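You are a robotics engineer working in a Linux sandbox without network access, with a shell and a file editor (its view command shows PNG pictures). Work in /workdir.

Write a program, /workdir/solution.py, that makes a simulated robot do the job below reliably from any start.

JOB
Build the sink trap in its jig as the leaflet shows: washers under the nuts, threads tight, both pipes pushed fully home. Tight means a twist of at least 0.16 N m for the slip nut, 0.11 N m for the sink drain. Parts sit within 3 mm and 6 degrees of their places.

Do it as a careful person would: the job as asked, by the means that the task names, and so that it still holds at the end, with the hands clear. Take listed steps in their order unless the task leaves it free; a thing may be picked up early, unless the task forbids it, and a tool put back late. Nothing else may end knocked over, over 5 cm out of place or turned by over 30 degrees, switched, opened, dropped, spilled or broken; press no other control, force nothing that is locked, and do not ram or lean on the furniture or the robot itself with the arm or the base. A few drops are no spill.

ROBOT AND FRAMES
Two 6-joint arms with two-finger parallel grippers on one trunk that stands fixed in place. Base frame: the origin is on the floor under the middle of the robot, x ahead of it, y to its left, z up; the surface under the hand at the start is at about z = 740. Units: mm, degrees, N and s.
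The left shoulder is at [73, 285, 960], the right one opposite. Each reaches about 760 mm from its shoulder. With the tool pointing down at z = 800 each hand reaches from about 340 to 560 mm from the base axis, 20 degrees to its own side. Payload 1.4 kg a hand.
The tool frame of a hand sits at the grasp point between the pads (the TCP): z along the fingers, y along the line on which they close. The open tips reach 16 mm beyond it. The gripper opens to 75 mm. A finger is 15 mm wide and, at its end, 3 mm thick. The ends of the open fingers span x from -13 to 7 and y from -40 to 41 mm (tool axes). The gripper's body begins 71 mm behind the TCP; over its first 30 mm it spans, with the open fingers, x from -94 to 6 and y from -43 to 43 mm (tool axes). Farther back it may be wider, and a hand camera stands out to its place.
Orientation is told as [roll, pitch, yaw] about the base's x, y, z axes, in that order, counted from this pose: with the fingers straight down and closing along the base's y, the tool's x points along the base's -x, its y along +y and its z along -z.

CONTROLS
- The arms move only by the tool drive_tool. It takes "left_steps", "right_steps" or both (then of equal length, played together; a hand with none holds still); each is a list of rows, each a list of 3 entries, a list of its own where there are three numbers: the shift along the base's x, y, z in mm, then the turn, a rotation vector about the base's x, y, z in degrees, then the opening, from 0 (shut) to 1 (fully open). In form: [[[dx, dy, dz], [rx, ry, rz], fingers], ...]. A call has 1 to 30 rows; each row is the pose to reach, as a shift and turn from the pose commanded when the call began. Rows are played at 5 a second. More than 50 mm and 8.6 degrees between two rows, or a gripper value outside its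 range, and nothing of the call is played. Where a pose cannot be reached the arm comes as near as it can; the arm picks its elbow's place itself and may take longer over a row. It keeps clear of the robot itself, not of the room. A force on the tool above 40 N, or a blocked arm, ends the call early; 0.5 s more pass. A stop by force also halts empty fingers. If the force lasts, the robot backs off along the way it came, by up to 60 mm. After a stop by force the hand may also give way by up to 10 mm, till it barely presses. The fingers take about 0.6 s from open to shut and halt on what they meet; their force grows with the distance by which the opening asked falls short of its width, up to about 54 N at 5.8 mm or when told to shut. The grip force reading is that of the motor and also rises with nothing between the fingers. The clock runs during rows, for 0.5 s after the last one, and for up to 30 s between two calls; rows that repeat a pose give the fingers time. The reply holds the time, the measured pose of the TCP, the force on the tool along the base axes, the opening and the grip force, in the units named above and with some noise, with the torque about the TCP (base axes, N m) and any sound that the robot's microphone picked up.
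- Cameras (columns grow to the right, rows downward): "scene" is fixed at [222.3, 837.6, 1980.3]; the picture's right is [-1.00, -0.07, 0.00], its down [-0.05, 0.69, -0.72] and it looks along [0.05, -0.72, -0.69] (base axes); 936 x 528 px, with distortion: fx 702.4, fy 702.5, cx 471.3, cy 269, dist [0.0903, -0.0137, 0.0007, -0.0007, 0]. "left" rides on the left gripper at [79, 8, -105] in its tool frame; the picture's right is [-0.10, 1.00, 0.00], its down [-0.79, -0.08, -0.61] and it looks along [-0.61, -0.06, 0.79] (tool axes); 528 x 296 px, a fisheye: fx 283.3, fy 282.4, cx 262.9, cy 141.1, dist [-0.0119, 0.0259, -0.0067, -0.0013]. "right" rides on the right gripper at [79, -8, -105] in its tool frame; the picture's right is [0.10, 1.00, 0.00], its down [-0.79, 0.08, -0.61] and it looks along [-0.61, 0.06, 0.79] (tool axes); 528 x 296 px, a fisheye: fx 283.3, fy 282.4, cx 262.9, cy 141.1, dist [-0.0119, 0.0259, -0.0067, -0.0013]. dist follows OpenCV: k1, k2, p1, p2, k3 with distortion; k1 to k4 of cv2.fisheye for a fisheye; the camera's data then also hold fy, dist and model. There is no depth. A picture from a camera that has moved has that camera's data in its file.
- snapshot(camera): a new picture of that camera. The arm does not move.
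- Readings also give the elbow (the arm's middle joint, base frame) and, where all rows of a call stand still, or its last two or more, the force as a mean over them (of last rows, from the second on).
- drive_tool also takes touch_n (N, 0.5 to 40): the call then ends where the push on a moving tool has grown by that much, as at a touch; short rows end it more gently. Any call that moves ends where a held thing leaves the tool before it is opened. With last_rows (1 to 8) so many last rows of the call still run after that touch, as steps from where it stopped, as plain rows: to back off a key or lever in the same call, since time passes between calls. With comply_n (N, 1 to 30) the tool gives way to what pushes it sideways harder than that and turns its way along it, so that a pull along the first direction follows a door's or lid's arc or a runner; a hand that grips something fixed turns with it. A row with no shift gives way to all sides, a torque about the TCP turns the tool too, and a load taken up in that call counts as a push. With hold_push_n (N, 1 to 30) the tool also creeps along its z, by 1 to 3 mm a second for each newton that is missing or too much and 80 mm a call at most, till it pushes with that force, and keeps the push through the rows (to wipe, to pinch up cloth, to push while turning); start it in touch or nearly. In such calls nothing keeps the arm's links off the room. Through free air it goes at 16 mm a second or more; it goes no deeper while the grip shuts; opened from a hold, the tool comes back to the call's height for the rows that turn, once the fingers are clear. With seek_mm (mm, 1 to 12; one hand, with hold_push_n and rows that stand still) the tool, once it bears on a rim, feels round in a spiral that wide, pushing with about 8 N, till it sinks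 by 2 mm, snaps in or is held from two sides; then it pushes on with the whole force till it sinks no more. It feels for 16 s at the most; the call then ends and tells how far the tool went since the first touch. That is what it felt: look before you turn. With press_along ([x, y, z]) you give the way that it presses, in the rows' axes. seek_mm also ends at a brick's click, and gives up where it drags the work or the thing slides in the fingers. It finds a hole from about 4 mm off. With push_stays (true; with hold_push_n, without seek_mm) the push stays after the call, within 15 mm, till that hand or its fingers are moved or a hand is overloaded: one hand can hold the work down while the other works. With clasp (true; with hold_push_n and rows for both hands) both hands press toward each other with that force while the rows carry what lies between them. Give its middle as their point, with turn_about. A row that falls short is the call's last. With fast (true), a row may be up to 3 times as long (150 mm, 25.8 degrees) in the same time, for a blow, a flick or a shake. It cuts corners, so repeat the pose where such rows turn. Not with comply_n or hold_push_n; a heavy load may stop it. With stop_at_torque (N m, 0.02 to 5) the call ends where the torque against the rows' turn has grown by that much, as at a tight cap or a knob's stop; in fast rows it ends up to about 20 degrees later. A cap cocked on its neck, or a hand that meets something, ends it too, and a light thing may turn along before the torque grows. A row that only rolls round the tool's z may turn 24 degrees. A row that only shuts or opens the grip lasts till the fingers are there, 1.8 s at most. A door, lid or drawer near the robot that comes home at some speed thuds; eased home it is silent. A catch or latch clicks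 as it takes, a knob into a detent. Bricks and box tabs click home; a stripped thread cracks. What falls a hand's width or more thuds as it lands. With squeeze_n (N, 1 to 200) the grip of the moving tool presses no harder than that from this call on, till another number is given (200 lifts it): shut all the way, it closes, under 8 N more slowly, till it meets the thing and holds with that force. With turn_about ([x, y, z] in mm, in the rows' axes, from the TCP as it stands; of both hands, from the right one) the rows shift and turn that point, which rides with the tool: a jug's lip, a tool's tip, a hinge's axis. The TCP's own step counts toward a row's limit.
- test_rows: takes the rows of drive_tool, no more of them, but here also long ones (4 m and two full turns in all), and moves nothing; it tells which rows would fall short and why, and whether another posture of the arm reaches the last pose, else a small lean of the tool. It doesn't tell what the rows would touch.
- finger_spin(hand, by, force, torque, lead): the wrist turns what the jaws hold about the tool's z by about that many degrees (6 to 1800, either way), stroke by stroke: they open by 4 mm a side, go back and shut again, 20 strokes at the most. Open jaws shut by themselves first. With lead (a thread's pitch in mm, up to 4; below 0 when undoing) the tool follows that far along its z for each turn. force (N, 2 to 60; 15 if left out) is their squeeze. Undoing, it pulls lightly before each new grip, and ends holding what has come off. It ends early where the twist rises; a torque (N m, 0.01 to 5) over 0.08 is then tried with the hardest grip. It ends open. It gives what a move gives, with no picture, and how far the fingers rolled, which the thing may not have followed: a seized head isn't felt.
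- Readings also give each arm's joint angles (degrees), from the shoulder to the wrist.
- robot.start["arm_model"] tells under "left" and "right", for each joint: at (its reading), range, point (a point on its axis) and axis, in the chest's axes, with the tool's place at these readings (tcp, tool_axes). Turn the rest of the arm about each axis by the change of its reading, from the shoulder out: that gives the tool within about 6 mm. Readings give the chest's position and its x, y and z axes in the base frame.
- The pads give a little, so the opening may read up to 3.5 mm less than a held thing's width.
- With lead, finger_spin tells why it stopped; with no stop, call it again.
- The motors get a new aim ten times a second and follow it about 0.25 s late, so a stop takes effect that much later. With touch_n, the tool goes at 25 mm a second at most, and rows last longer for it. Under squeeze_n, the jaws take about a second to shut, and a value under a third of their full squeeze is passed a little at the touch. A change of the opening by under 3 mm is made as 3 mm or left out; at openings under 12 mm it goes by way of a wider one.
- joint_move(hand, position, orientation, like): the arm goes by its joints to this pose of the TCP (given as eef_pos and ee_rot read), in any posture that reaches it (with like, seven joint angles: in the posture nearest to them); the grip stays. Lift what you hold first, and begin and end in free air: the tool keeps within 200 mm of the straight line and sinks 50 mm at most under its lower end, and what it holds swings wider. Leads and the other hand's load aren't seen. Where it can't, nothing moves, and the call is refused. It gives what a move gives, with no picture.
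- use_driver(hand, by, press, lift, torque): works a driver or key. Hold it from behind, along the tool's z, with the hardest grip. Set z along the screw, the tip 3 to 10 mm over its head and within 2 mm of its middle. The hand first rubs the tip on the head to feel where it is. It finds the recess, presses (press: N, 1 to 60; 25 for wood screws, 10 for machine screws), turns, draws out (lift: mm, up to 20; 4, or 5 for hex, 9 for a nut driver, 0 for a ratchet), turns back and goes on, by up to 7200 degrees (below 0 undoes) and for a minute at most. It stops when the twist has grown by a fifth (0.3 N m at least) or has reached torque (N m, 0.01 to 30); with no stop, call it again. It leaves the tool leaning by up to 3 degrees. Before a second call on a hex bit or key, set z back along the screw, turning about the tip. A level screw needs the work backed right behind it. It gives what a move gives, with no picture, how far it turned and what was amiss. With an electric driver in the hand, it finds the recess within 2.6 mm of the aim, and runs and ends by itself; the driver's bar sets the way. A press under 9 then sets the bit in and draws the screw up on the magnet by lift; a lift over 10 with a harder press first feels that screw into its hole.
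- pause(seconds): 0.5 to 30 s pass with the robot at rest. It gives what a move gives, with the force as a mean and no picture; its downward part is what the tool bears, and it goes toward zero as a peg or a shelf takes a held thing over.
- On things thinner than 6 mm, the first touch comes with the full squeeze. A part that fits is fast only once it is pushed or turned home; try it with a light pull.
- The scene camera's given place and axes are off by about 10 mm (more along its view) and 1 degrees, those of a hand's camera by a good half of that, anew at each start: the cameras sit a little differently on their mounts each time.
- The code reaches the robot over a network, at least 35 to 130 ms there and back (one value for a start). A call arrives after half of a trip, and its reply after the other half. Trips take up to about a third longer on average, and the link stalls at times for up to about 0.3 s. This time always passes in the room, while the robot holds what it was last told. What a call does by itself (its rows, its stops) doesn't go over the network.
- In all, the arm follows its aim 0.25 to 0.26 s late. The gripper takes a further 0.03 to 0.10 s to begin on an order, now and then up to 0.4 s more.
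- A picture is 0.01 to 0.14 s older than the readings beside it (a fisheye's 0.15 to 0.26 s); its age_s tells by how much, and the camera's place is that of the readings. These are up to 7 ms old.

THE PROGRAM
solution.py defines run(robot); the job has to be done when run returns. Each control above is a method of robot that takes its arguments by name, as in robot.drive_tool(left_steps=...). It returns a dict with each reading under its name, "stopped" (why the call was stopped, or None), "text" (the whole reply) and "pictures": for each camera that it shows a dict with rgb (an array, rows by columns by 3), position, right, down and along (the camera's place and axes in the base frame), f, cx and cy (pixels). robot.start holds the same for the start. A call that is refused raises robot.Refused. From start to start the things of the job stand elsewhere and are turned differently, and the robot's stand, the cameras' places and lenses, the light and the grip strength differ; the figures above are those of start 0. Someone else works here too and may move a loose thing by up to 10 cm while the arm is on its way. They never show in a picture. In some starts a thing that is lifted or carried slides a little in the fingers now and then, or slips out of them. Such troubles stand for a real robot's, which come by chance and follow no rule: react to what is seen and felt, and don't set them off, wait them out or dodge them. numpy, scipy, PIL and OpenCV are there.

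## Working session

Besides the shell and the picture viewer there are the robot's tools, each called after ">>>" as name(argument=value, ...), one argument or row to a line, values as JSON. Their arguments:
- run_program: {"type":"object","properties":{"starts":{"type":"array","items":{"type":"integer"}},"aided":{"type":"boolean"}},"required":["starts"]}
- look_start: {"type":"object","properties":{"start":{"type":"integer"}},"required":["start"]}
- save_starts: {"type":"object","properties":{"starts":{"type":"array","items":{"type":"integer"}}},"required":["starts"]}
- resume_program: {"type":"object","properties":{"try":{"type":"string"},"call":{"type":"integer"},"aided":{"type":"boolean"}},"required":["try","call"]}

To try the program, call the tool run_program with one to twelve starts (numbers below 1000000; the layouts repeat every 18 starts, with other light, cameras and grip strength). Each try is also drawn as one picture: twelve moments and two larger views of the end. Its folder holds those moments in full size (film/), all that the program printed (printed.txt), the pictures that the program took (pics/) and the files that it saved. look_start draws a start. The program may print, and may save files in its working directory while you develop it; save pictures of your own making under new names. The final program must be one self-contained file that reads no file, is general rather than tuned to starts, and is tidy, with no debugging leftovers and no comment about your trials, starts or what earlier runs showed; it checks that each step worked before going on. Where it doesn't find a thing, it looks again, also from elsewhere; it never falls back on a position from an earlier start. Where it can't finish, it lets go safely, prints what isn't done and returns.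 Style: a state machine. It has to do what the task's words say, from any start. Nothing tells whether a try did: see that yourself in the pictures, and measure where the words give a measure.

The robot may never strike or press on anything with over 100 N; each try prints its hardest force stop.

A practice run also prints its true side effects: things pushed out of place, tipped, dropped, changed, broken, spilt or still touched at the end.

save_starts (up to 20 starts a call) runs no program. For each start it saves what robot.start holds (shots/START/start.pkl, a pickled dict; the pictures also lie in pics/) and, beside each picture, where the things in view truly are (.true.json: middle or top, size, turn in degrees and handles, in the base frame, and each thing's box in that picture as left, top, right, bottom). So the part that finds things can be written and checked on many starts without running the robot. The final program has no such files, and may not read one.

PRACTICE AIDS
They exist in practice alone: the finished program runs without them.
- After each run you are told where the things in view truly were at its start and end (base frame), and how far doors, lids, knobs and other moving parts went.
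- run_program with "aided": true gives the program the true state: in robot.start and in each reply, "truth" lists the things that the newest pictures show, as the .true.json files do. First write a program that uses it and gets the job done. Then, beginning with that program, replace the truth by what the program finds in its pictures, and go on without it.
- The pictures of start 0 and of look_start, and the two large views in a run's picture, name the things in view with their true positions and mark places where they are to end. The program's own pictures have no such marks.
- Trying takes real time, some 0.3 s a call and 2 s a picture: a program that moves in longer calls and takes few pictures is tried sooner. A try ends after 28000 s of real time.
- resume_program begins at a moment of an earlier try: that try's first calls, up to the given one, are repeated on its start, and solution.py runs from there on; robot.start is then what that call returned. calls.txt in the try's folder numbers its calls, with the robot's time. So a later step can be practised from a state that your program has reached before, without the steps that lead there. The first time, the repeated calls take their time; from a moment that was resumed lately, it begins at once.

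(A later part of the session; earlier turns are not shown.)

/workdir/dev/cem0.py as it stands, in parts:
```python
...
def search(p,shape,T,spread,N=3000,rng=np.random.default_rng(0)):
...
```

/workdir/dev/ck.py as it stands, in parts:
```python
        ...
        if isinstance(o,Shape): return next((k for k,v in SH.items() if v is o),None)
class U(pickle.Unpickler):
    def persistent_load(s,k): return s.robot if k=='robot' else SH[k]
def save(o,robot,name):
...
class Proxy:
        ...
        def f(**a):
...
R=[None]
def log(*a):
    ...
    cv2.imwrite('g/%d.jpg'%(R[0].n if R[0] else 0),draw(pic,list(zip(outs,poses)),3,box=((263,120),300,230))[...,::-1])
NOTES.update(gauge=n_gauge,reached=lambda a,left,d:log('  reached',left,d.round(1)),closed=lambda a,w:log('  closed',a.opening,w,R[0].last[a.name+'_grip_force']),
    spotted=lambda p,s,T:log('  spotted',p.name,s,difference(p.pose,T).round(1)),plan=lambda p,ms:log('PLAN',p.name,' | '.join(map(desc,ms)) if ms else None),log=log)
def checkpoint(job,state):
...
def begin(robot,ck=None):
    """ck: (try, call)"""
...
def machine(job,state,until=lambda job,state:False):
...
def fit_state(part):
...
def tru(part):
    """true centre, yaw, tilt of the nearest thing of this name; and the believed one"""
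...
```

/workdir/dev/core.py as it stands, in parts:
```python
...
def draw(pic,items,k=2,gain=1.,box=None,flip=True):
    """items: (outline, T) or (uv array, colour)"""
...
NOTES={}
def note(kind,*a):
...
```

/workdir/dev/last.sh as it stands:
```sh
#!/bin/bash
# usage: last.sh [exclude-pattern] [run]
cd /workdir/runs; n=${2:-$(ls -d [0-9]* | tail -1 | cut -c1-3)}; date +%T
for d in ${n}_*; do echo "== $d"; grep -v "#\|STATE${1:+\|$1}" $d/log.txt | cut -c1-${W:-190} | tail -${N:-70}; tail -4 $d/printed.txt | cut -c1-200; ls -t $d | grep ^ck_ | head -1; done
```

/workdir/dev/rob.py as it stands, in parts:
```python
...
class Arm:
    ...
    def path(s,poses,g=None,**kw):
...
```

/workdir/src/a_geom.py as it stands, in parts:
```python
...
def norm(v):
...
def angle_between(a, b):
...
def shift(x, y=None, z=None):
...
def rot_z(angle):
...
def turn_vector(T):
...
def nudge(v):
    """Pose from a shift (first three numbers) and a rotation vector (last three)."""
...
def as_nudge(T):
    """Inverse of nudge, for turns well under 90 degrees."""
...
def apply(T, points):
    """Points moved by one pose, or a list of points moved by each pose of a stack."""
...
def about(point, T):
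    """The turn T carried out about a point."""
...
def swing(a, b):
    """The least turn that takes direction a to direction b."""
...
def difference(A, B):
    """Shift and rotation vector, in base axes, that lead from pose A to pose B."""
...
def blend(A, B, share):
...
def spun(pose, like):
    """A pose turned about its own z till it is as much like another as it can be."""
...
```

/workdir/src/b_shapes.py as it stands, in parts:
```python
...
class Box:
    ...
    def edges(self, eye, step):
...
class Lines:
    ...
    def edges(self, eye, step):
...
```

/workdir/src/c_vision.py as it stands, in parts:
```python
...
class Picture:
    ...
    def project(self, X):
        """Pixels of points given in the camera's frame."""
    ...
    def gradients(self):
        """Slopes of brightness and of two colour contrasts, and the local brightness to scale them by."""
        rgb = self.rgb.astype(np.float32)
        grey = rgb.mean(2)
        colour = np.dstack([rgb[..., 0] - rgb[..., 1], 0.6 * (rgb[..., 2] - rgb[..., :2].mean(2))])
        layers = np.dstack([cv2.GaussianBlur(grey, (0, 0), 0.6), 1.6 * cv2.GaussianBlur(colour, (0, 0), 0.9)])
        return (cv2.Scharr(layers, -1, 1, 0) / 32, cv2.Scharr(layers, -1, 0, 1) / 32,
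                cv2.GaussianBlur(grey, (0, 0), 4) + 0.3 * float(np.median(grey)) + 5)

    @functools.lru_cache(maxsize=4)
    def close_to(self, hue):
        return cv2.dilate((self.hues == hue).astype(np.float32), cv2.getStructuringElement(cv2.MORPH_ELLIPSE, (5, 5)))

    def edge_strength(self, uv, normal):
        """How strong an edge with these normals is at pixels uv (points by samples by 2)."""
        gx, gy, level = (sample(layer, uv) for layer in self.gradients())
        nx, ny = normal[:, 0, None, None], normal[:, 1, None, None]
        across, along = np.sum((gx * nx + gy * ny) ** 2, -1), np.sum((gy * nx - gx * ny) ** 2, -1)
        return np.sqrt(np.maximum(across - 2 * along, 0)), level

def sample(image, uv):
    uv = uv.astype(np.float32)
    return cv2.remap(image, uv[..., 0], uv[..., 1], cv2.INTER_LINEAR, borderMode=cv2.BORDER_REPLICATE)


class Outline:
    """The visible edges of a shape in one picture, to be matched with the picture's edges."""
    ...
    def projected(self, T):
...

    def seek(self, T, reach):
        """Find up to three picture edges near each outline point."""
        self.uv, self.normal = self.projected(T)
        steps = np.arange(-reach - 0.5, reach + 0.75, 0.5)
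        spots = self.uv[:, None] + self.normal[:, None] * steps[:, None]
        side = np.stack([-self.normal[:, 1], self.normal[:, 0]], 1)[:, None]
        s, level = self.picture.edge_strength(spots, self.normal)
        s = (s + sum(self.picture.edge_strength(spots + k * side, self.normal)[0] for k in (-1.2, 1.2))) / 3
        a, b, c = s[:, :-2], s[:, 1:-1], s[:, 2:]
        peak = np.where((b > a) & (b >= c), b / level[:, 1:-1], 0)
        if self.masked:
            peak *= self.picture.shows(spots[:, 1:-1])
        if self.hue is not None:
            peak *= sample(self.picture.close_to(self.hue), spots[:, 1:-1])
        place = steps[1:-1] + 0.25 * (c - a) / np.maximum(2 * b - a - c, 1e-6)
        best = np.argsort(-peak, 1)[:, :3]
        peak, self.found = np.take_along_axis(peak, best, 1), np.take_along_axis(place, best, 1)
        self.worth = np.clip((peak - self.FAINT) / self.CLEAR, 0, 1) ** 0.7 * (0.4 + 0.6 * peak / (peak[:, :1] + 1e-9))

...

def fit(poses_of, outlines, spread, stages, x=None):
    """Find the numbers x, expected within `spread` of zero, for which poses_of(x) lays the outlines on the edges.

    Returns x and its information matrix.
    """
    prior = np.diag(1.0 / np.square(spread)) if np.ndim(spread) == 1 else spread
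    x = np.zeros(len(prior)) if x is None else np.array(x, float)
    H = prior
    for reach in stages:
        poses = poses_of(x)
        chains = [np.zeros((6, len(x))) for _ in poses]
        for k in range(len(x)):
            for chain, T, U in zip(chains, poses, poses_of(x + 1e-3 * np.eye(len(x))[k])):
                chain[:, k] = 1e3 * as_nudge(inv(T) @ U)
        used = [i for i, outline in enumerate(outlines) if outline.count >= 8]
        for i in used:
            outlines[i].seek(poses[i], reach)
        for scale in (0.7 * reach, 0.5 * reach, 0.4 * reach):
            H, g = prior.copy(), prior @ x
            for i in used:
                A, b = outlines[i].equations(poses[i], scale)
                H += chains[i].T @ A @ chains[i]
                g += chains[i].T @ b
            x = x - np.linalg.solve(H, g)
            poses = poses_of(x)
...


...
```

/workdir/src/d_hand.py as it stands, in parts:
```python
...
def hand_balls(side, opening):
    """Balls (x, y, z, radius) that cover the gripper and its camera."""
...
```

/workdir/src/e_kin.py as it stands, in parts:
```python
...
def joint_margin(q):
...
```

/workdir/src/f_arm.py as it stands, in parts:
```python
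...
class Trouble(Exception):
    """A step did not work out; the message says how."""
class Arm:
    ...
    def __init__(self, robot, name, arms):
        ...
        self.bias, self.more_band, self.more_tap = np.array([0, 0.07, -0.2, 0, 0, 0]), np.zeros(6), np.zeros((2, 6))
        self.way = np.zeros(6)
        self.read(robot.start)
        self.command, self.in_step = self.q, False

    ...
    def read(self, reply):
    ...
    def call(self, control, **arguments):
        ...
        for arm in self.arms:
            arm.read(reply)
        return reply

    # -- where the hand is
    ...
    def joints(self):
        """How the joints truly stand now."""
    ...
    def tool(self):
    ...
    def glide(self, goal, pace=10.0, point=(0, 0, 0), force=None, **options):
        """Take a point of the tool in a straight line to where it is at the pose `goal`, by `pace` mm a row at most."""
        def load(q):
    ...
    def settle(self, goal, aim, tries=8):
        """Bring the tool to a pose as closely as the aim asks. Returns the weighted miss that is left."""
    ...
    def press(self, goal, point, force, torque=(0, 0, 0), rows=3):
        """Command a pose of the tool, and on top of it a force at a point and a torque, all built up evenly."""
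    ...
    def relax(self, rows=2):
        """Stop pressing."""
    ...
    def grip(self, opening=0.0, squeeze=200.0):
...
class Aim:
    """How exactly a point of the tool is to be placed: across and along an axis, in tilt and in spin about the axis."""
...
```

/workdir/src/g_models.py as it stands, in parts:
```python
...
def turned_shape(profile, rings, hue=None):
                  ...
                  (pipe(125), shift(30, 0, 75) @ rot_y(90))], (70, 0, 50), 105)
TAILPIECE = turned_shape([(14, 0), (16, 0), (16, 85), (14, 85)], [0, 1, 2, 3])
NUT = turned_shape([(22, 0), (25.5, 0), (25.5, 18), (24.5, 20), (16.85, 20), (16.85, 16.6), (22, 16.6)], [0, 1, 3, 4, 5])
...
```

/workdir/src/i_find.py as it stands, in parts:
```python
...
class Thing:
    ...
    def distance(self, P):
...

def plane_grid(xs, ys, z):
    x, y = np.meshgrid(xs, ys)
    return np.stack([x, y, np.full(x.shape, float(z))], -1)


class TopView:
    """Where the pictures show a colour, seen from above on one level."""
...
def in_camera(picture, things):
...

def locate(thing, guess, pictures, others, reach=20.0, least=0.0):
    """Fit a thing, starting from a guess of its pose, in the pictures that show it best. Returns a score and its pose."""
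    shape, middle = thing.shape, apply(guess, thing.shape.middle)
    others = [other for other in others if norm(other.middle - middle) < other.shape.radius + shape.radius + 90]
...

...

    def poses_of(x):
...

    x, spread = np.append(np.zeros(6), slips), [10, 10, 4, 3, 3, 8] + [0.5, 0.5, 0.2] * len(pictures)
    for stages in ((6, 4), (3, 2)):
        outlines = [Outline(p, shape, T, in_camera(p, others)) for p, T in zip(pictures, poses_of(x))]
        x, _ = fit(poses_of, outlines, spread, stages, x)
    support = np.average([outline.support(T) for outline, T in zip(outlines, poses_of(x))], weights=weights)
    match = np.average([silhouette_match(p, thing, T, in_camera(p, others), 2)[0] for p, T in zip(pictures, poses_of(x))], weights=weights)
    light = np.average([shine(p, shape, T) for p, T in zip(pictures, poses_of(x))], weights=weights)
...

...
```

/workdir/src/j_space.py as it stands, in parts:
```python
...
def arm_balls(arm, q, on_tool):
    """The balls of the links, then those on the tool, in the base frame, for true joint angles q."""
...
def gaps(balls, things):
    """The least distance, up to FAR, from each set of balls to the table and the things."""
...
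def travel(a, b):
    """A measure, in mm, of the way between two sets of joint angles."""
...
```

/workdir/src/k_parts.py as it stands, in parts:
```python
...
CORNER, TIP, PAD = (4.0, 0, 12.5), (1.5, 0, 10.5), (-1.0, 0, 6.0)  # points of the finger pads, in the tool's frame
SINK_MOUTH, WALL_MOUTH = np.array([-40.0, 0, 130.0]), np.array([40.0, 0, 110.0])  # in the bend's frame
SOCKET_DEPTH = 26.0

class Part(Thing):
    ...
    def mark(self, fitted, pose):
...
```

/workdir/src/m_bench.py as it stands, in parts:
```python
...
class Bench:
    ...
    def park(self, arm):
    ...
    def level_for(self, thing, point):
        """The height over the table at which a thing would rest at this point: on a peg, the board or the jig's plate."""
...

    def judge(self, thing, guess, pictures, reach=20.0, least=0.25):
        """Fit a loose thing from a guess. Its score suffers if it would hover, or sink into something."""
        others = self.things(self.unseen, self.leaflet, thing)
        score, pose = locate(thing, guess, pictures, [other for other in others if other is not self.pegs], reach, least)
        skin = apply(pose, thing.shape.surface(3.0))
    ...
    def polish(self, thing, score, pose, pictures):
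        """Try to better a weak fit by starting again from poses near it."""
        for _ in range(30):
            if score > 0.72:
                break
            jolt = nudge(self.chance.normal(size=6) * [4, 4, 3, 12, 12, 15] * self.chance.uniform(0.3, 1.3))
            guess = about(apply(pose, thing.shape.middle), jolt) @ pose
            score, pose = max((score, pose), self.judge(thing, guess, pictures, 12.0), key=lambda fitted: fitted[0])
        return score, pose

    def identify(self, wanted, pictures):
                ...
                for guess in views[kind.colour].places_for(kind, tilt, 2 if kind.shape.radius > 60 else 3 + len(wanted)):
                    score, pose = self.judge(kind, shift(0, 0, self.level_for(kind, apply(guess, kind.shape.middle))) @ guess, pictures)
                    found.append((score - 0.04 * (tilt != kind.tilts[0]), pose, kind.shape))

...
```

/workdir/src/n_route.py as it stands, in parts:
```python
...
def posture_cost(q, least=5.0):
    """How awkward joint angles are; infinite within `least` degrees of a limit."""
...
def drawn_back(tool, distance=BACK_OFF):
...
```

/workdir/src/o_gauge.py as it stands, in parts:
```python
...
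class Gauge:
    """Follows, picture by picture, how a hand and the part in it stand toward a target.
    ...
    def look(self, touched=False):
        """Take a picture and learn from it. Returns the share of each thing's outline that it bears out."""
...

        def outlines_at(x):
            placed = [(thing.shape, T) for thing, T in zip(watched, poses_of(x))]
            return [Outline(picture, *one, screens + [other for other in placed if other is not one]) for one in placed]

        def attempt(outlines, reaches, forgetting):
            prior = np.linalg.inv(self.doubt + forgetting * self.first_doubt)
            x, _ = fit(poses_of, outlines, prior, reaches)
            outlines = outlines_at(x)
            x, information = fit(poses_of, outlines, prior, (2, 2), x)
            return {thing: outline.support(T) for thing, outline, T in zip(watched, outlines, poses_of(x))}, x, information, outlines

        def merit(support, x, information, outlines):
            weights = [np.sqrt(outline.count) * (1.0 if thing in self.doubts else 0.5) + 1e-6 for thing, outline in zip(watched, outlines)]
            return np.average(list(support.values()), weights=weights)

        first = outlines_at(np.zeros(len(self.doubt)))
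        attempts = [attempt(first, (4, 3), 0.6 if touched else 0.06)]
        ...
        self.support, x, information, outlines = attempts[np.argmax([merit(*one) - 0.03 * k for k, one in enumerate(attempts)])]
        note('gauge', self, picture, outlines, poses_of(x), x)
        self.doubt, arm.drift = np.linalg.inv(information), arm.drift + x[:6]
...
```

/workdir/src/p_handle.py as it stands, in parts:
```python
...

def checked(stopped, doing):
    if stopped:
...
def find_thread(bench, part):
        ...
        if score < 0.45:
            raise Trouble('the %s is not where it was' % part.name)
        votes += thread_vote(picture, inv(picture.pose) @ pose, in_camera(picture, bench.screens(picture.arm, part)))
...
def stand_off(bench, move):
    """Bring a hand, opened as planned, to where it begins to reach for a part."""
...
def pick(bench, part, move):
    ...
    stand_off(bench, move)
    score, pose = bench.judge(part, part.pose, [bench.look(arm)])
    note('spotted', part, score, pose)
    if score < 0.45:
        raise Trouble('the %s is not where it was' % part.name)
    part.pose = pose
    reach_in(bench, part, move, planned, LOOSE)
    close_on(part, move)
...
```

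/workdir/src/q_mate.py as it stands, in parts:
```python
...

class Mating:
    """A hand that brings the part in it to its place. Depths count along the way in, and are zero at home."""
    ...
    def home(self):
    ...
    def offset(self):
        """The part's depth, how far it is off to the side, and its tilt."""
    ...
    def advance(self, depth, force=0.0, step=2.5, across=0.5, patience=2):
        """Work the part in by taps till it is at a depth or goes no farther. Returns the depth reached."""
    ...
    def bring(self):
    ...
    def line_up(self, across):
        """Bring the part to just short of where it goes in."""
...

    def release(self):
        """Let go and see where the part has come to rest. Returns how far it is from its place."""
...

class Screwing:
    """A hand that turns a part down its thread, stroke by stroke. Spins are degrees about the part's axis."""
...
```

View /workdir/dev/v.png

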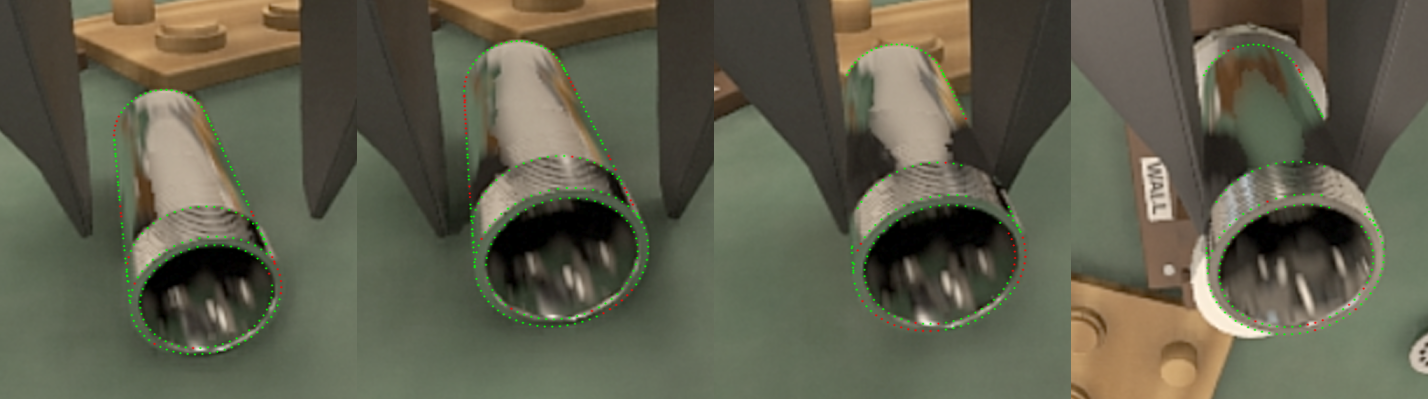

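```bash
cd /workdir; python - <<'E'
p='src/c_vision.py'; s=open(p).read()
s=s.replace('''    @functools.lru_cache(maxsize=4)
    def close_to(''','''    @functools.lru_cache(maxsize=2)
    def ridges(self):
        """For eight directions of the normal, how near each pixel is to a clear edge (0 to 1)."""
        gx, gy, level = self.gradients()
        pixels, maps = plane_grid(np.arange(self.width), np.arange(self.height), 0)[..., :2], []
        for c, s in np.float32(rot_z(22.5 * np.arange(8))[:, :2, 0]):
            edge = np.sqrt(np.maximum(np.sum((gx * c + gy * s) ** 2 - 2 * (gy * c - gx * s) ** 2, -1), 0))
            peak = edge >= np.maximum(sample(edge, pixels + (c, s)), sample(edge, pixels - (c, s)))
            ridge = peak * np.clip((edge / level - 0.012) / 0.08, 0, 1) ** 0.7
            maps.append(np.max([share * cv2.dilate(ridge, cv2.getStructuringElement(cv2.MORPH_ELLIPSE, (size, size)))
                                for size, share in ((1, 1.0), (3, 0.7), (5, 0.35), (7, 0.15))], 0))
        return np.where(self.free, np.array(maps), np.float32(0.25))

    @functools.lru_cache(maxsize=4)
    def close_to(''')
s=s.replace('''def sample(image, uv):''','''def plane_grid(xs, ys, z):
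    x, y = np.meshgrid(xs, ys)
    return np.stack([x, y, np.full(x.shape, float(z))], -1)


def sample(image, uv):''')
s=s.replace('''    def seek(self, T, reach):''','''    def search(self, T, doubt, chance):
        """The nudge of the shape, within about the covariance `doubt`, that best lays the outline on edges."""
        picture, every = self.picture, max(1, self.count // 80)
        P, normal = self.points[::every], self.projected(T)[1][::every]
        ridges = picture.ridges() * (1.0 if self.hue is None else picture.close_to(self.hue))
        direction = np.round(np.degrees(np.arctan2(normal[:, 1], normal[:, 0])) / 22.5).astype(int) % 8
        motions = np.array([np.tile(e, (len(P), 1)) for e in np.eye(3)] + [np.radians(np.cross(e, P)) for e in np.eye(3)]) @ T[:3, :3].T
        X, prior = apply(T, P), np.linalg.inv(doubt)
        J = np.sum((picture.project(X + 0.01 * motions) - picture.project(X)) * normal, -1) * 100
        nudges = chance.multivariate_normal(np.zeros(6), 2 * doubt, 4000)
        for blur in (3.0, 1.6, 1.0, 0.6, 0.0):
            u, v = np.moveaxis(np.round(picture.project(X + np.tensordot(nudges, motions, 1))).astype(int), -1, 0)
            match = ridges[direction, v.clip(0, picture.height - 1), u.clip(0, picture.width - 1)].mean(1)
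            best = nudges[np.argsort(0.005 * np.sum(nudges @ prior * nudges, 1) - match)[:int(10 + 30 * blur)]]
            if blur:
                scatter = np.linalg.inv((2 + 4 / blur) * prior + 3 * J @ J.T / (len(P) * blur ** 2))
                nudges = np.vstack([best, chance.choice(best, 1200) + chance.multivariate_normal(np.zeros(6), scatter, 1200)])
        return best[0]

    def seek(self, T, reach):''')
s=s.replace('''def fit(poses_of,''','''def linearised(poses_of, x):
    """The poses for the numbers x, and how each pose is nudged by each number."""
    poses = np.array(poses_of(x))
    return poses, np.stack([1e3 * as_nudge(inv(poses) @ np.array(poses_of(x + 1e-3 * e))) for e in np.eye(len(x))], -1)


def sought(poses_of, outlines, doubt, x, chance):
    """Numbers near x, within the covariance `doubt`, found by a wide search for each outline that is not None."""
    change = np.zeros(len(x))
    for outline, T, chain in zip(outlines, *linearised(poses_of, x)):
        if outline is not None and outline.count >= 20:
            own = chain @ doubt @ chain.T + 1e-4 * np.eye(6)
            change += doubt @ chain.T @ np.linalg.solve(own, outline.search(T, own, chance) - chain @ change)
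    return x + change


def fit(poses_of,''')
s=s.replace('''        poses = poses_of(x)
        chains = [np.zeros((6, len(x))) for _ in poses]
        for k in range(len(x)):
            for chain, T, U in zip(chains, poses, poses_of(x + 1e-3 * np.eye(len(x))[k])):
                chain[:, k] = 1e3 * as_nudge(inv(T) @ U)
''','''        poses, chains = linearised(poses_of, x)
''')
open(p,'w').write(s)

p='src/i_find.py'; s=open(p).read()
s=s.replace('''def plane_grid(xs, ys, z):
    x, y = np.meshgrid(xs, ys)
    return np.stack([x, y, np.full(x.shape, float(z))], -1)


''','')
s=s.replace('''def locate(thing, guess, pictures, others, reach=20.0, least=0.0):
    """Fit a thing, starting from a guess of its pose, in the pictures that show it best. Returns a score and its pose."""
''','''def locate(thing, guess, pictures, others, reach=20.0, least=0.0, chance=None):
    """Fit a thing, starting from a guess of its pose, in the pictures that show it best. Returns a score and its pose.

    With a source of chance, a poor fit is followed by wider searches.
    """
''')
s=s.replace('''    x, spread = np.append(np.zeros(6), slips), [10, 10, 4, 3, 3, 8] + [0.5, 0.5, 0.2] * len(pictures)
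    for stages in ((6, 4), (3, 2)):
        outlines = [Outline(p, shape, T, in_camera(p, others)) for p, T in zip(pictures, poses_of(x))]
        x, _ = fit(poses_of, outlines, spread, stages, x)
    support = np.average([outline.support(T) for outline, T in zip(outlines, poses_of(x))], weights=weights)
''','''    def outlines_at(x):
        return [Outline(p, shape, T, in_camera(p, others)) for p, T in zip(pictures, poses_of(x))]

    def attempt(x, first_stages):
        for stages in (first_stages, (3, 2)):
            outlines = outlines_at(x)
            x, _ = fit(poses_of, outlines, spread, stages, x)
        return np.average([outline.support(T) for outline, T in zip(outlines, poses_of(x))], weights=weights), x

    first, spread = np.append(np.zeros(6), slips), np.array([10, 10, 4, 3, 3, 8] + [0.5, 0.5, 0.2] * len(pictures))
    support, x = attempt(first, (6, 4))
    for share in (0.4, 0.7, 0.5) if chance else ():
        if support < 0.85:
            found = sought(poses_of, outlines_at(first)[:1], np.diag((share * spread) ** 2), first, chance)
            support, x = max((support, x), attempt(found, (3,)), key=lambda one: one[0])
''')
open(p,'w').write(s)

p='src/m_bench.py'; s=open(p).read()
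s=s.replace('''    def judge(self, thing, guess, pictures, reach=20.0, least=0.25):''','''    def judge(self, thing, guess, pictures, reach=20.0, least=0.25, thorough=True):''')
s=s.replace('''[other for other in others if other is not self.pegs], reach, least)''','''[other for other in others if other is not self.pegs], reach, least,
                             self.chance if thorough else None)''')
s=s.replace('''        for _ in range(30):
            if score > 0.72:
                break
            jolt = nudge(self.chance.normal(size=6) * [4, 4, 3, 12, 12, 15] * self.chance.uniform(0.3, 1.3))
            guess = about(apply(pose, thing.shape.middle), jolt) @ pose
            score, pose = max((score, pose), self.judge(thing, guess, pictures, 12.0), key=lambda fitted: fitted[0])
''','''        for k in range(30):
            if score > 0.75:
                break
            jolt = nudge(self.chance.normal(size=6) * [4, 4, 3, 12, 12, 15] * self.chance.uniform(0.3, 1.3) * (k > 0))
            guess = about(apply(pose, thing.shape.middle), jolt) @ pose
            score, pose = max((score, pose), self.judge(thing, guess, pictures, 12.0, thorough=k % 8 == 0), key=lambda fitted: fitted[0])
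''')
s=s.replace('''                    score, pose = self.judge(kind, shift(0, 0, self.level_for(kind, apply(guess, kind.shape.middle))) @ guess, pictures)
''','''                    guess = shift(0, 0, self.level_for(kind, apply(guess, kind.shape.middle))) @ guess
                    score, pose = self.judge(kind, guess, pictures, thorough=False)
''')
open(p,'w').write(s)

p='src/o_gauge.py'; s=open(p).read()
old=s[s.index("        def attempt("):s.index("        def merit(")]
s=s.replace(old,'''        def attempt(x, reaches, forgetting):
            prior = np.linalg.inv(self.doubt + forgetting * self.first_doubt)
            x, _ = fit(poses_of, outlines_at(x), prior, reaches, x)
            outlines = outlines_at(x)
            x, information = fit(poses_of, outlines, prior, (2, 2), x)
            return {thing: outline.support(T) for thing, outline, T in zip(watched, outlines, poses_of(x))}, x, information, outlines

''')
old=s[s.index("        first = outlines_at("):s.index("        note('gauge'")]
s=s.replace(old,'''        zero = np.zeros(len(self.doubt))
        best = attempt(zero, (4, 3), 0.6 if touched else 0.06)
        for width in (1.0, 4.0, 2.0):
            weak = [thing for thing in (self.target, arm.held) if thing and best[0][thing] < 0.9 * max(self.support.get(thing, 1.0), 0.8)]
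            if weak:
                outlines = [outline if thing in weak else None for thing, outline in zip(watched, outlines_at(best[1]))]
                found = attempt(sought(poses_of, outlines, width * self.first_doubt, best[1], self.bench.chance), (3,), width)
                best = found if merit(*found) > merit(*best) + 0.03 else best
        self.support, x, information, outlines = best
''')
open(p,'w').write(s)

p='src/g_models.py'; s=open(p).read()
s=s.replace("TAILPIECE = turned_shape([(14, 0), (16, 0), (16, 85), (14, 85)], [0, 1, 2, 3])","TAILPIECE = turned_shape([(14, 0), (16, 0), (16, 73.5), (16, 85), (14, 85)], [0, 1, 2, 3, 4])")
open(p,'w').write(s)

p='src/p_handle.py'; s=open(p).read()
s=s.replace("""    score, pose = bench.judge(part, part.pose, [bench.look(arm)])
    note('spotted', part, score, pose)
""","""    score, pose = bench.judge(part, part.pose, [bench.look(arm)])
    note('spotted', part, score, pose, bench.pictures[-1])
""")
s=s.replace("""    part.pose = pose
    reach_in""","""    part.pose = pose
    reach_in""")
open(p,'w').write(s)
p='dev/ck.py'; s=open(p).read()
s=s.replace("spotted=lambda p,s,T:log('  spotted',p.name,s,difference(p.pose,T).round(1))","spotted=n_spotted")
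s=s.replace("NOTES.update(gauge=n_gauge,","""def n_spotted(p,s,T,pic):
    log('  spotted',p.name,s,difference(p.pose@shift(p.shape.middle),T@shift(p.shape.middle)).round(1))
    os.makedirs('g',exist_ok=True); c=copy.copy(pic); c.arm=None; U=inv(pic.pose)@T
    with open('g/%d.pkl'%R[0].n,'wb') as f: pickle.dump((c,[('before',inv(pic.pose)@p.pose),(p.name,U)]),f)
    cv2.imwrite('g/%d.jpg'%R[0].n,draw(pic,[(Outline(pic,p.shape,U),U)],3,box=((263,120),300,230))[...,::-1])
NOTES.update(gauge=n_gauge,""")
open(p,'w').write(s)
E
cd dev; cat > cem1.py <<'E'
from ck import *
TP=TAILPIECE
for n in (659,670,681,714):
    p,items=pickle.load(open(f'../runs/047_start3/g/{n}.pkl','rb')); T=items[-1][1]; res=[]
    for k in range(6):
        t=time.time(); f=lambda x:[T@about((0,0,42),nudge(x))]
        x=sought(f,[Outline(p,TP,T)],np.diag(np.square([5,5,8,4,4,.01])),np.zeros(6),np.random.default_rng(k)); t=time.time()-t
        o=Outline(p,TP,f(x)[0]); x,_=fit(f,[o],[9,9,9,9,9,1],(3,2),x); U=f(x)[0]; o=Outline(p,TP,U)
        print(n,x.round(1),round(o.support(U),2),round(t,2))
E
python cem1.py
```

```text
659 [ 3.4 -8.1  8.4 -0.1 -2.4 -0. ] 0.87 0.19
659 [ 2.6 -0.5  4.3  7.2 -3.7 -0. ] 0.66 0.07
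659 [ 0.4 -0.1  2.3  4.1  0.1 -0. ] 0.7 0.06
659 [ 2.8 -0.9  4.5  6.8 -3.9  0. ] 0.66 0.06
659 [ 3.5 -8.1  8.4 -0.1 -2.5 -0. ] 0.88 0.07
659 [ 3.4 -8.   8.3 -0.1 -2.4  0. ] 0.86 0.06
670 [ 3.3 -9.1 10.7 -0.4 -2.2  0. ] 0.83 0.16
670 [ 3.2 -8.7  9.7 -0.6 -2.1  0. ] 0.84 0.06
670 [ 3.2 -8.3  8.6 -0.8 -2.1 -0. ] 0.84 0.07
670 [ 3.2 -8.4  8.9 -0.8 -2.1  0. ] 0.82 0.06
670 [ 3.2 -8.8  9.9 -0.6 -2.1 -0. ] 0.83 0.06
670 [ 3.2 -8.3  8.6 -0.9 -2.   0. ] 0.83 0.07
681 [ 0.  -7.9  8.6 -2.  -0.2  0. ] 0.81 0.14
681 [ 0.  -7.9  8.8 -2.  -0.2 -0. ] 0.81 0.04
681 [ 0.1 -8.   8.8 -1.9 -0.2  0. ] 0.81 0.05
681 [ 0.  -8.   8.9 -1.9 -0.2  0. ] 0.82 0.04
681 [-0.1 -6.2  5.  -3.   0.2  0. ] 0.74 0.05
681 [ 0.  -8.   8.9 -1.9 -0.2 -0. ] 0.82 0.05
714 [-0.4 -9.4  7.7 -6.1  0.8  0. ] 0.9 0.14
714 [-0.4 -9.4  7.6 -6.1  0.8 -0. ] 0.91 0.05
714 [-0.3 -9.4  7.7 -6.1  0.8 -0. ] 0.91 0.05
714 [-0.4 -9.4  7.6 -6.1  0.8 -0. ] 0.9 0.05
714 [-0.4 -9.4  7.6 -6.1  0.8 -0. ] 0.9 0.05
714 [-0.4 -9.4  7.6 -6.1  0.8  0. ] 0.91 0.05
```

>>> resume_program(
  try="045_start3",
  call=653,
  aided=true,
)

```text
start 3: the program crashed; ended at 1353 s after 98 calls; force stops 0; side effects: tr tail is still touched; picture: runs/048_start3/film.png
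truly, at the start (base frame, mm): trap bend middle [462.0, 214.0, 760.0], turned -86.0 degrees; slip washer middle [400.0, -109.0, 767.0], turned -110.0 degrees; slip washer middle [375.0, -175.0, 767.0], turned -110.0 degrees; wall flange middle [515.0, 473.0, 748.0], turned 51.0 degrees; tailpiece gasket middle [351.0, -241.0, 767.0], turned -110.0 degrees; drain strainer middle [650.0, -163.0, 757.0], turned -48.0 degrees; slip nut middle [326.0, 272.0, 750.0], turned 149.0 degrees; slip nut middle [370.0, 443.0, 750.0], turned 153.0 degrees; chrome tailpiece middle [613.0, -283.0, 756.0], turned 68.0 degrees; wall arm middle [467.0, -449.0, 756.0], turned -23.0 degrees; sink drain middle [591.0, 356.0, 759.0], turned -114.0 degrees; peg board middle [407.0, -192.0, 757.0], turned -110.0 degrees
truly, at the end (base frame, mm): trap bend middle [511.0, 25.0, 817.0], turned -90.0 degrees; slip washer middle [512.0, -11.0, 866.0], turned -92.0 degrees; wall flange middle [515.0, 473.0, 748.0], turned 51.0 degrees; tailpiece gasket middle [351.0, -241.0, 767.0], turned -110.0 degrees; drain strainer middle [650.0, -163.0, 757.0], turned -48.0 degrees; slip nut middle [512.0, -11.0, 864.0], turned -6.0 degrees; slip nut middle [512.0, 70.0, 877.0], turned -68.0 degrees; chrome tailpiece middle [513.0, 72.0, 892.0], turned 108.0 degrees; wall arm middle [467.0, -449.0, 756.0], turned -23.0 degrees; sink drain middle [591.0, 356.0, 759.0], turned -114.0 degrees; trap leaflet middle [768.0, 150.0, 873.0], turned -90.0 degrees; peg board middle [406.0, -192.0, 757.0], turned -110.0 degrees
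Traceback (most recent call last):
  File "solution.py", line 10, in run
    m.advance(15,F); m.look(True); log(F,tru(part),tru(b.parts[0]),R[0].last['text'][-150:] if F==10 else '')
    ~~~~~~~~~^^^^^^
  File "/workdir/src/q_mate.py", line 47, in advance
    checked(stopped, 'fitting the ' + self.part.name)
    ~~~~~~~^^^^^^^^^^^^^^^^^^^^^^^^^^^^^^^^^^^^^^^^^^
  File "/workdir/src/p_handle.py", line 7, in checked
    raise Trouble('the hand was stopped while %s' % doing)
core.Trouble: the hand was stopped while fitting the tailpiece
```

```bash
cd /workdir; N=90 dev/last.sh
```

```text
16:34:26
== 048_start3
653 PLAN tailpiece pick l z55 t22 j3=126 o22 | place l z55 t63 j3=84 o22
657   spotted tailpiece 0.64 [ 3.4 -4.  -0.2 -0.1 -0.1  0.1]
664   reached 0.72 [ 0.2  0.7 -0.1  0.7  1.1  0.2]
665   closed 30.8 32 59.6
667 PLAN tailpiece place l z54 t62 j3=84 o22
671    look depth -48.9 side 3.2 tilt 1.5 F [-0. -0.  1.] w 30.8
674    look depth -42.3 side 0.3 tilt 1.6 F [-1.  0. -1.] w 30.8
683    look depth -38.2 side 1.6 tilt 2.3 F [ 2.  1. -1.] w 30.8
692    look depth -39.7 side 2.7 tilt 0.5 F [ 2.  0. -1.] w 30.8
701    look depth -38.7 side 0.7 tilt 2.2 F [0. 1. 0.] w 30.8
701 CK tailpiece 511 58 940 y110 t6
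702    advance 0 depth -36.8 side 0.9 tilt 2.0 F [-0. -0.  0.] w 30.8
703    advance 0 depth -34.0 side 0.4 tilt 2.7 F [ 1. -0. -0.] w 30.8
704    advance 0 depth -32.8 side 1.0 tilt 2.5 F [-1.  1. -0.] w 30.8
705    advance 0 depth -29.0 side 1.7 tilt 2.0 F [-3.  0. -2.] w 30.8
706    advance 0 depth -27.8 side 0.1 tilt 2.5 F [-2.  0. -2.] w 30.8
707    advance 0 depth -21.3 side 1.1 tilt 2.8 F [ 1.  1. -0.] w 30.8
708    advance 0 depth -17.3 side 0.4 tilt 3.0 F [ 2.  0. -0.] w 30.8
709    advance 0 depth -16.2 side 0.9 tilt 3.0 F [-2. -1. -1.] w 30.8
710    advance 0 depth -15.3 side 0.5 tilt 3.4 F [ 3.  0. -1.] w 30.8
711    advance 0 depth -15.0 side 0.4 tilt 3.4 F [ 2.  1. -1.] w 30.8
712    advance 0 depth -14.8 side 0.8 tilt 3.4 F [ 0. -0.  0.] w 30.8
713    advance 0 depth -13.7 side 1.3 tilt 3.6 F [2. 1. 0.] w 30.8
714    advance 0 depth -11.1 side 0.1 tilt 3.5 F [ 2.  1. -1.] w 30.8
715    advance 0 depth -11.0 side 0.5 tilt 3.5 F [-3. -0.  0.] w 30.8
716    advance 0 depth -11.0 side 0.8 tilt 3.5 F [-0.  1. -1.] w 30.8
717    advance 0 depth -7.6 side 0.7 tilt 3.2 F [-1.  1. -0.] w 30.8
718    advance 0 depth -7.6 side 1.6 tilt 3.3 F [ 1.  1. -0.] w 30.8
719    advance 0 depth -7.5 side 0.8 tilt 3.3 F [-1.  0. -1.] w 30.8
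720    advance 0 depth -7.5 side 1.1 tilt 3.3 F [2. 0. 0.] w 30.8
721    look depth -9.1 side 0.2 tilt 4.2 F [2. 0. 0.] w 30.8
721 tailpiece 511 58 909 y109 t7 bend 510 25 817 y-90 t3
722    advance 3 depth -6.0 side 0.3 tilt 4.3 F [2. 0. 2.] w 30.8
723    advance 3 depth -5.7 side 2.3 tilt 4.2 F [ 2. -1.  2.] w 30.8
724    advance 3 depth -0.5 side 3.1 tilt 3.7 F [ 3. -1.  1.] w 30.8
725    advance 3 depth -0.3 side 0.7 tilt 3.5 F [ 1. -0.  4.] w 30.8
726    advance 3 depth -0.1 side 1.2 tilt 3.1 F [ 0. -0.  3.] w 30.8
727    look depth 0.2 side 1.0 tilt 3.1 F [ 0. -0.  3.] w 30.8
727 3 tailpiece 511 59 900 y109 t6 bend 510 25 817 y-90 t4 
728    advance 6 depth 1.0 side 0.7 tilt 2.6 F [2. 0. 4.] w 30.8
729    advance 6 depth 1.4 side 0.2 tilt 1.7 F [1. 1. 5.] w 30.8
730    advance 6 depth 1.8 side 0.4 tilt 1.5 F [-0.  0.  7.] w 30.8
731    look depth 0.9 side 0.5 tilt 1.6 F [-0.  0.  7.] w 30.8
731 6 tailpiece 511 60 900 y108 t4 bend 510 25 817 y-90 t3 
732    advance 10 depth 1.2 side 0.5 tilt 1.4 F [1. 2. 9.] w 30.8
733    advance 10 depth 2.0 side 1.3 tilt 0.7 F [-2.  2.  9.] w 30.8
734    advance 10 depth 2.1 side 1.8 tilt 0.7 F [-1.  1.  9.] w 30.8
735    advance 10 depth 2.2 side 1.9 tilt 0.7 F [-2.  0.  8.] w 30.8
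736    look depth 2.5 side 2.5 tilt 0.3 F [-2.  0.  8.] w 30.8
736 10 tailpiece 511 62 899 y108 t3 bend 510 25 817 y-91 t2 a turn about the tool's z of: [230.0, -10.0]
chest position: [0.0, -0.1, 959.9]
chest axes: [[1.0, 0.0, 0.0002], [0.0, 1.0, 0.0], [-0.0002, 0.0, 1.0]]
737    advance 15 depth 2.6 side 1.8 tilt 0.5 F [-2.  2. 14.] w 30.8
738    advance 15 depth 2.9 side 2.5 tilt 0.6 F [-2.  2. 14.] w 30.8
739    look depth 3.3 side 3.3 tilt 0.7 F [-2.  2. 14.] w 30.8
739 15 tailpiece 511 63 898 y108 t3 bend 510 25 817 y-91 t1 
740    advance 20 depth 4.1 side 4.5 tilt 0.6 F [ 0.  2. 18.] w 30.8
741    advance 20 depth 5.2 side 5.8 tilt 0.8 F [-0.  1. 18.] w 30.8
742    advance 20 depth 5.9 side 6.7 tilt 1.6 F [-1.  1. 17.] w 30.8
743    advance 20 depth 6.9 side 7.1 tilt 2.5 F [-2.  2. 18.] w 30.8
744    advance 20 depth 7.5 side 7.4 tilt 3.2 F [ 0.  3. 19.] w 30.8
745    advance 20 depth 7.7 side 7.8 tilt 3.1 F [-2.  3. 17.] w 30.8
746 SOUND heard snap
746    advance 20 depth 9.2 side 9.2 tilt 3.9 F [-1.  2. 17.] w 30.8
747    advance 20 depth 9.7 side 9.1 tilt 4.5 F [-3.  2. 20.] w 30.8
748    advance 20 depth 9.7 side 9.2 tilt 4.5 F [-3.  2. 18.] w 30.8
749    advance 20 depth 9.7 side 9.4 tilt 4.4 F [ 1.  4. 20.] w 30.8
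750    look depth 8.7 side 5.1 tilt 5.3 F [ 1.  4. 20.] w 30.8
750 20 tailpiece 513 71 893 y108 t5 bend 511 25 817 y-90 t5 
751 STOPPED drive_tool stopped in row 2 (left hand): the arm was blocked; the commanded pose is now the measured one
    ~~~~~~~^^^^^^^^^^^^^^^^^^^^^^^^^^^^^^^^^^^^^^^^^^
  File "/workdir/src/p_handle.py", line 7, in checked
    raise Trouble('the hand was stopped while %s' % doing)
core.Trouble: the hand was stopped while fitting the tailpiece
ck_701_place.pkl
```

```bash
cd /workdir; python - <<'E'
p='src/f_arm.py'; s=open(p).read()
s=s.replace("""        self.way = np.zeros(6)
        self.read(robot.start)""","""        self.way, self.heard = np.zeros(6), ''
        self.read(robot.start)""")
s=s.replace("""            arm.read(reply)
        return reply""","""            arm.read(reply)
        self.heard += str(reply.get('heard') or '')
        return reply""")
open(p,'w').write(s)

p='src/q_mate.py'; s=open(p).read()
s=s[:s.index("class Screwing:")]
s+='''class Grasp:
    """A hand at a part that is already in the trap. Spins are degrees about the part's axis, counted from `grip`."""
    PLAY, WRIST_TORQUE = 13.0, 4.0

    def __init__(self, bench, part, arm, grip, width, stroke=0.0):
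        self.bench, self.part, self.arm, self.grip, self.width, self.stroke = bench, part, arm, grip, width, stroke
        self.bend, self.gauge = bench.parts[0], Gauge(bench, arm, part)

    @classmethod
    def best(cls, bench, part, strokes=(0,)):
        """The grasp with which a hand can most easily bear down on the part, and turn it by one of the strokes."""
        options, pads = [], apply(part.grips, [PAD])[:, 0]
        for arm in bench.arms:
            obstacles = bench.obstacles(arm, part, as_parked=True)
            Q = arm.links.joints(part.pose @ part.spins @ part.grips[:, None])
            costs = posture_cost(Q, 8) + 0.02 * travel(arm.q, Q) + 0.15 * wrist_lever(arm, Q)
            costs += (part.grip_costs + 2 * np.hypot(pads[:, 0], pads[:, 1]))[:, None]
            for g in np.flatnonzero(np.isfinite(costs).any(1)):
                reached = np.isfinite(costs[g])
                room = gaps(arm_balls(arm, Q[g, reached], hand_balls(arm.side, part.widths[g] + cls.PLAY)), obstacles)
                costs[g, reached] += np.where(room > 2.0, 4 * np.maximum(7 - room, 0), np.inf)
            for stroke in strokes:
                worst = np.max([np.roll(costs, k, 1) for k in range(stroke // 10 + 1)], 0) + 3000 / max(stroke, 10)
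                g, s = np.unravel_index(np.argmin(worst), worst.shape)
                options.append((worst[g, s], arm, part.spins[s] @ part.grips[g], part.widths[g], stroke))
        cost, *grasp = min(options, key=lambda option: option[0])
        note('log', 'grasp', cost, grasp[0].name, angle_between((part.pose @ grasp[1])[:3, 2], -UP), *grasp[2:])
        if np.isinf(cost):
            raise Trouble('there is no room to take hold of the ' + part.name)
        return cls(bench, part, *grasp)

    def tool_at(self, spin=0.0):
        return self.part.pose @ rot_z(spin) @ self.grip

    def depth(self):
        return -(inv(self.part.place) @ self.part.local)[2, 3]

    def swing_to(self, spin, force=None, pace=11.0):
        checked(self.arm.glide(self.tool_at(spin), pace, inv(self.grip)[:3, 3], force), 'turning the ' + self.part.name)

    def come(self):
        """Bring the open hand round the part: straight, if it is close by and nothing is in the way."""
        bench, arm = self.bench, self.arm
        for hand in bench.arms:
            if self.part.distance(apply(hand.tool(), [PAD]))[0] < 35:
                hand.grip(min(hand.opening + self.PLAY, FULL_OPENING))
                way = arm.links.joints(np.array([blend(hand.tool(), self.tool_at(), share) for share in np.linspace(0.2, 1, 8)]))
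                balls = arm_balls(arm, way, hand_balls(arm.side, self.width + self.PLAY))
                if hand is arm and joint_margin(way).min() > 2 and gaps(balls, bench.obstacles(arm)).min() > 1.0:
                    return
                checked(hand.glide(drawn_back(hand.tool())), 'leaving the ' + self.part.name)
        bench.park(arm.other)
        stand_off(bench, Move('hold', arm, self.tool_at(), opening=self.width + self.PLAY))
        self.gauge.look(True)
        checked(arm.glide(drawn_back(self.tool_at(), 20)), 'reaching for the ' + self.part.name)
        arm.settle(drawn_back(self.tool_at(), 20), Aim(PAD, arm.tool()[:3, 2], across=2.5, along=4.0, tilt=3.0))
        self.gauge.look()

    def take_hold(self, squeeze):
        arm = self.arm
        arm.grip(self.width + self.PLAY)
        self.swing_to(0.0, pace=15.0)
        if self.gauge.look(True)[self.part] < 0.3:
            raise Lost(self.part)
        arm.settle(self.tool_at(), Aim(PAD, across=2.5, along=2.0, tilt=3.0, spin=10.0 if self.part.is_round else 2.0), tries=5)
        arm.grip(0.0, squeeze)
        if not self.width - 7 < arm.opening < self.width + 4:
            raise Trouble('the fingers did not close on the ' + self.part.name)

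    def turn(self, squeeze):
        """Make one stroke down the thread, which ends early if the part resists. Returns whether it did."""
        self.take_hold(squeeze)
        for spin in np.linspace(0, -self.stroke, int(self.stroke / 45) + 2)[1:]:
            self.swing_to(spin, -2.5 * UP)
            twist = self.arm.torque[2]
            note('log', 'stroke depth', self.depth(), 'twist', twist, self.arm.force.round(0), 'w', self.arm.opening)
            if twist > 0.3:
                break
        self.arm.relax()
        return twist > 0.3

    def watch_roll(self):
        """The bend rolls in the jig when the hand moves what is fixed to it; work out how far it has."""
        centre, axis = apply(self.bend.pose, self.bend.pivot), self.bench.jig.pose[:3, 1]
        was, now = (np.cross(apply(tool, PAD) - centre, axis) for tool in (self.tool_at(), self.arm.tool()))
        self.bend.pose = about(centre, swing(was, now)) @ self.bend.pose
        self.gauge.look(True)

    def push(self):
        """Push the part down ever harder, as far as the wrist allows. Returns whether it has snapped home."""
        arm = self.arm
        most = min(1000 * self.WRIST_TORQUE / wrist_lever(arm, arm.joints()), 36.0)
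        arm.heard = ''
        for force in np.append(np.arange(4.0, most, 4.0), most):
            snapped = 'snap' in arm.heard
            stopped = arm.press(arm.tool(), apply(self.part.pose, self.part.shape.middle * UP), -force * self.part.pose[:3, 2], rows=4)
            note('log', 'push', force, arm.force.round(0), arm.torque, 'lever', wrist_lever(arm, arm.joints()), self.depth(), difference(self.tool_at(), arm.tool()).round(1))
            if stopped or snapped:
                break
            if force in (8.0, 16.0):
                self.watch_roll()
        arm.relax(rows=5)
        self.watch_roll()
        return 'snap' in arm.heard

    def straighten(self):
        """Stand the trap upright in the jig. Returns by how much it still leans."""
        arm, bend = self.arm, self.bend
        for attempt in range(5):
            lean = swing(bend.pose[:3, 2], bend.goal()[:3, 2])
            roll = turn_vector(lean) @ self.bench.jig.pose[:3, 1]
            note('log', 'roll', roll)
            if abs(roll) < 0.7 or attempt == 4:
                return abs(roll)
            goal = about(apply(bend.pose, bend.pivot), turn(roll * self.bench.jig.pose[:3, 1])) @ arm.tool()
            arm.settle(goal, Aim(PAD, across=1.0, along=1.0, tilt=2.0), tries=5)
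            self.watch_roll()

    def let_go(self):
        self.arm.grip(self.width + self.PLAY)
        checked(self.arm.glide(drawn_back(self.arm.tool())), 'leaving the ' + self.part.name)
        self.gauge.look(True)
'''
s=s.replace('''class Mating:''','''def wrist_lever(arm, q):
    """How far, horizontally, the fingertips are from the wrist."""
    frames = arm.links.frames(q)
    return np.linalg.norm((frames[-1] - frames[3])[..., :2, 3], axis=-1)


class Mating:''')
s=s.replace('''    def release(self):''','''    def keep_hold(self):
        """Count the part as standing in the trap, with the hand still on it."""
        arm, part = self.arm, self.part
        arm.relax()
        part.mark(True, spun(shift(self.offset()[0] * self.way()) @ self.home(), self.pose()))
        arm.held = None
        return Grasp(self.bench, part, arm, inv(part.pose) @ arm.tool(), arm.width)

    def release(self):''')
open(p,'w').write(s)

p='src/p_handle.py'; s=open(p).read()
s=s.replace('''def checked(''','''class Lost(Trouble):
    def __init__(self, part):
        super().__init__('the %s is not where it should be' % part.name)


def checked(''',1)
s=s.replace("raise Trouble('the %s is not where it was' % part.name)","raise Lost(part)")
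open(p,'w').write(s)
p='src/k_parts.py'; s=open(p).read()
s=s.replace("SOCKET_DEPTH = 26.0","SOCKET_DEPTH = 28.0")
open(p,'w').write(s)
E
cat > solution.py <<'E'
import sys; sys.path.insert(0,'/workdir/dev')
from ck import *
def run(robot):
    job,state=begin(robot,('048_start3',701)); b=job.bench; part=job.part; m=job.m; a=m.arm
    m.advance(-3,0,patience=3); m.look(True); m.advance(3,3); m.look(True); log(tru(part),tru(b.parts[0]))
    g=m.keep_hold(); g=Grasp.best(b,part); g.come(); g.take_hold(200); log(tru(part),tru(b.parts[0]),fit_state(b.parts[0]))
    ok=g.push(); log(ok,g.depth(),tru(part),tru(b.parts[0]),fit_state(b.parts[0]))
    g.straighten(); log(g.depth(),tru(part),tru(b.parts[0]),fit_state(b.parts[0])); g.let_go(); log(g.depth(),tru(part),tru(b.parts[0]),fit_state(b.parts[0]))
    if not machine(job,job.choose,lambda j,st:st=='place'): return
    part=job.part; m=job.m=Mating(b,part,job.move); m.bring(); a=m.arm
    m.line_up(.5); checkpoint(job,'place'); log('CK',tru(part))
E
```

```text
(no output)
```

>>> resume_program(
  try="048_start3",
  call=701,
  aided=true,
)

```text
start 3: the program crashed; ended at 1300 s after 0 calls; force stops 0; side effects: tr tail is still touched; picture: runs/049_start3/film.png
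truly, at the start (base frame, mm): trap bend middle [462.0, 214.0, 760.0], turned -86.0 degrees; slip washer middle [400.0, -109.0, 767.0], turned -110.0 degrees; slip washer middle [375.0, -175.0, 767.0], turned -110.0 degrees; wall flange middle [515.0, 473.0, 748.0], turned 51.0 degrees; tailpiece gasket middle [351.0, -241.0, 767.0], turned -110.0 degrees; drain strainer middle [650.0, -163.0, 757.0], turned -48.0 degrees; slip nut middle [326.0, 272.0, 750.0], turned 149.0 degrees; slip nut middle [370.0, 443.0, 750.0], turned 153.0 degrees; chrome tailpiece middle [613.0, -283.0, 756.0], turned 68.0 degrees; wall arm middle [467.0, -449.0, 756.0], turned -23.0 degrees; sink drain middle [591.0, 356.0, 759.0], turned -114.0 degrees; peg board middle [407.0, -192.0, 757.0], turned -110.0 degrees
truly, at the end (base frame, mm): trap bend middle [510.0, 25.0, 817.0], turned -91.0 degrees; slip washer middle [509.0, -18.0, 860.0], turned -92.0 degrees; wall flange middle [515.0, 473.0, 748.0], turned 51.0 degrees; tailpiece gasket middle [351.0, -241.0, 767.0], turned -110.0 degrees; drain strainer middle [650.0, -163.0, 757.0], turned -48.0 degrees; slip nut middle [510.0, -18.0, 858.0], turned -6.0 degrees; slip nut middle [510.0, 60.0, 884.0], turned -68.0 degrees; chrome tailpiece middle [511.0, 58.0, 940.0], turned 110.0 degrees; wall arm middle [467.0, -449.0, 756.0], turned -23.0 degrees; sink drain middle [591.0, 356.0, 759.0], turned -114.0 degrees; trap leaflet middle [768.0, 150.0, 873.0], turned -90.0 degrees; peg board middle [406.0, -192.0, 757.0], turned -110.0 degrees
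Traceback (most recent call last):
  File "solution.py", line 4, in run
    job,state=begin(robot,('048_start3',701)); b=job.bench; part=job.part; m=job.m; a=m.arm
              ~~~~~^^^^^^^^^^^^^^^^^^^^^^^^^^
  File "/workdir/dev/ck.py", line 53, in begin
    job,state=restore(f,R[0]); refresh(job,robot); return job,getattr(job,state)
              ~~~~~~~^^^^^^^^
  File "/workdir/dev/ck.py", line 13, in restore
    with open(name,'rb') as f: u=U(f); u.robot=robot; return u.load()
                                                             ~~~~~~^^
AttributeError: Can't get attribute 'Screwing' on <module 'core' from '/workdir/dev/core.py'>
```

```bash
cd /workdir; N=90 dev/last.sh advance
```

```text
16:38:23
== 049_start3
  File "/workdir/dev/ck.py", line 13, in restore
    with open(name,'rb') as f: u=U(f); u.robot=robot; return u.load()
                                                             ~~~~~~^^
AttributeError: Can't get attribute 'Screwing' on <module 'core' from '/workdir/dev/core.py'>grep: 049_start3/log.txt: No such file or directory
```

```bash
cd /workdir; python - <<'E'
p='dev/ck.py'; s=open(p).read()
s=s.replace("""class U(pickle.Unpickler):
""","""class Gone: pass
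class U(pickle.Unpickler):
    def find_class(s,m,n):
        try: return super().find_class(m,n)
        except AttributeError: return Gone
""")
open(p,'w').write(s)
E
```

```text
(no output)
```

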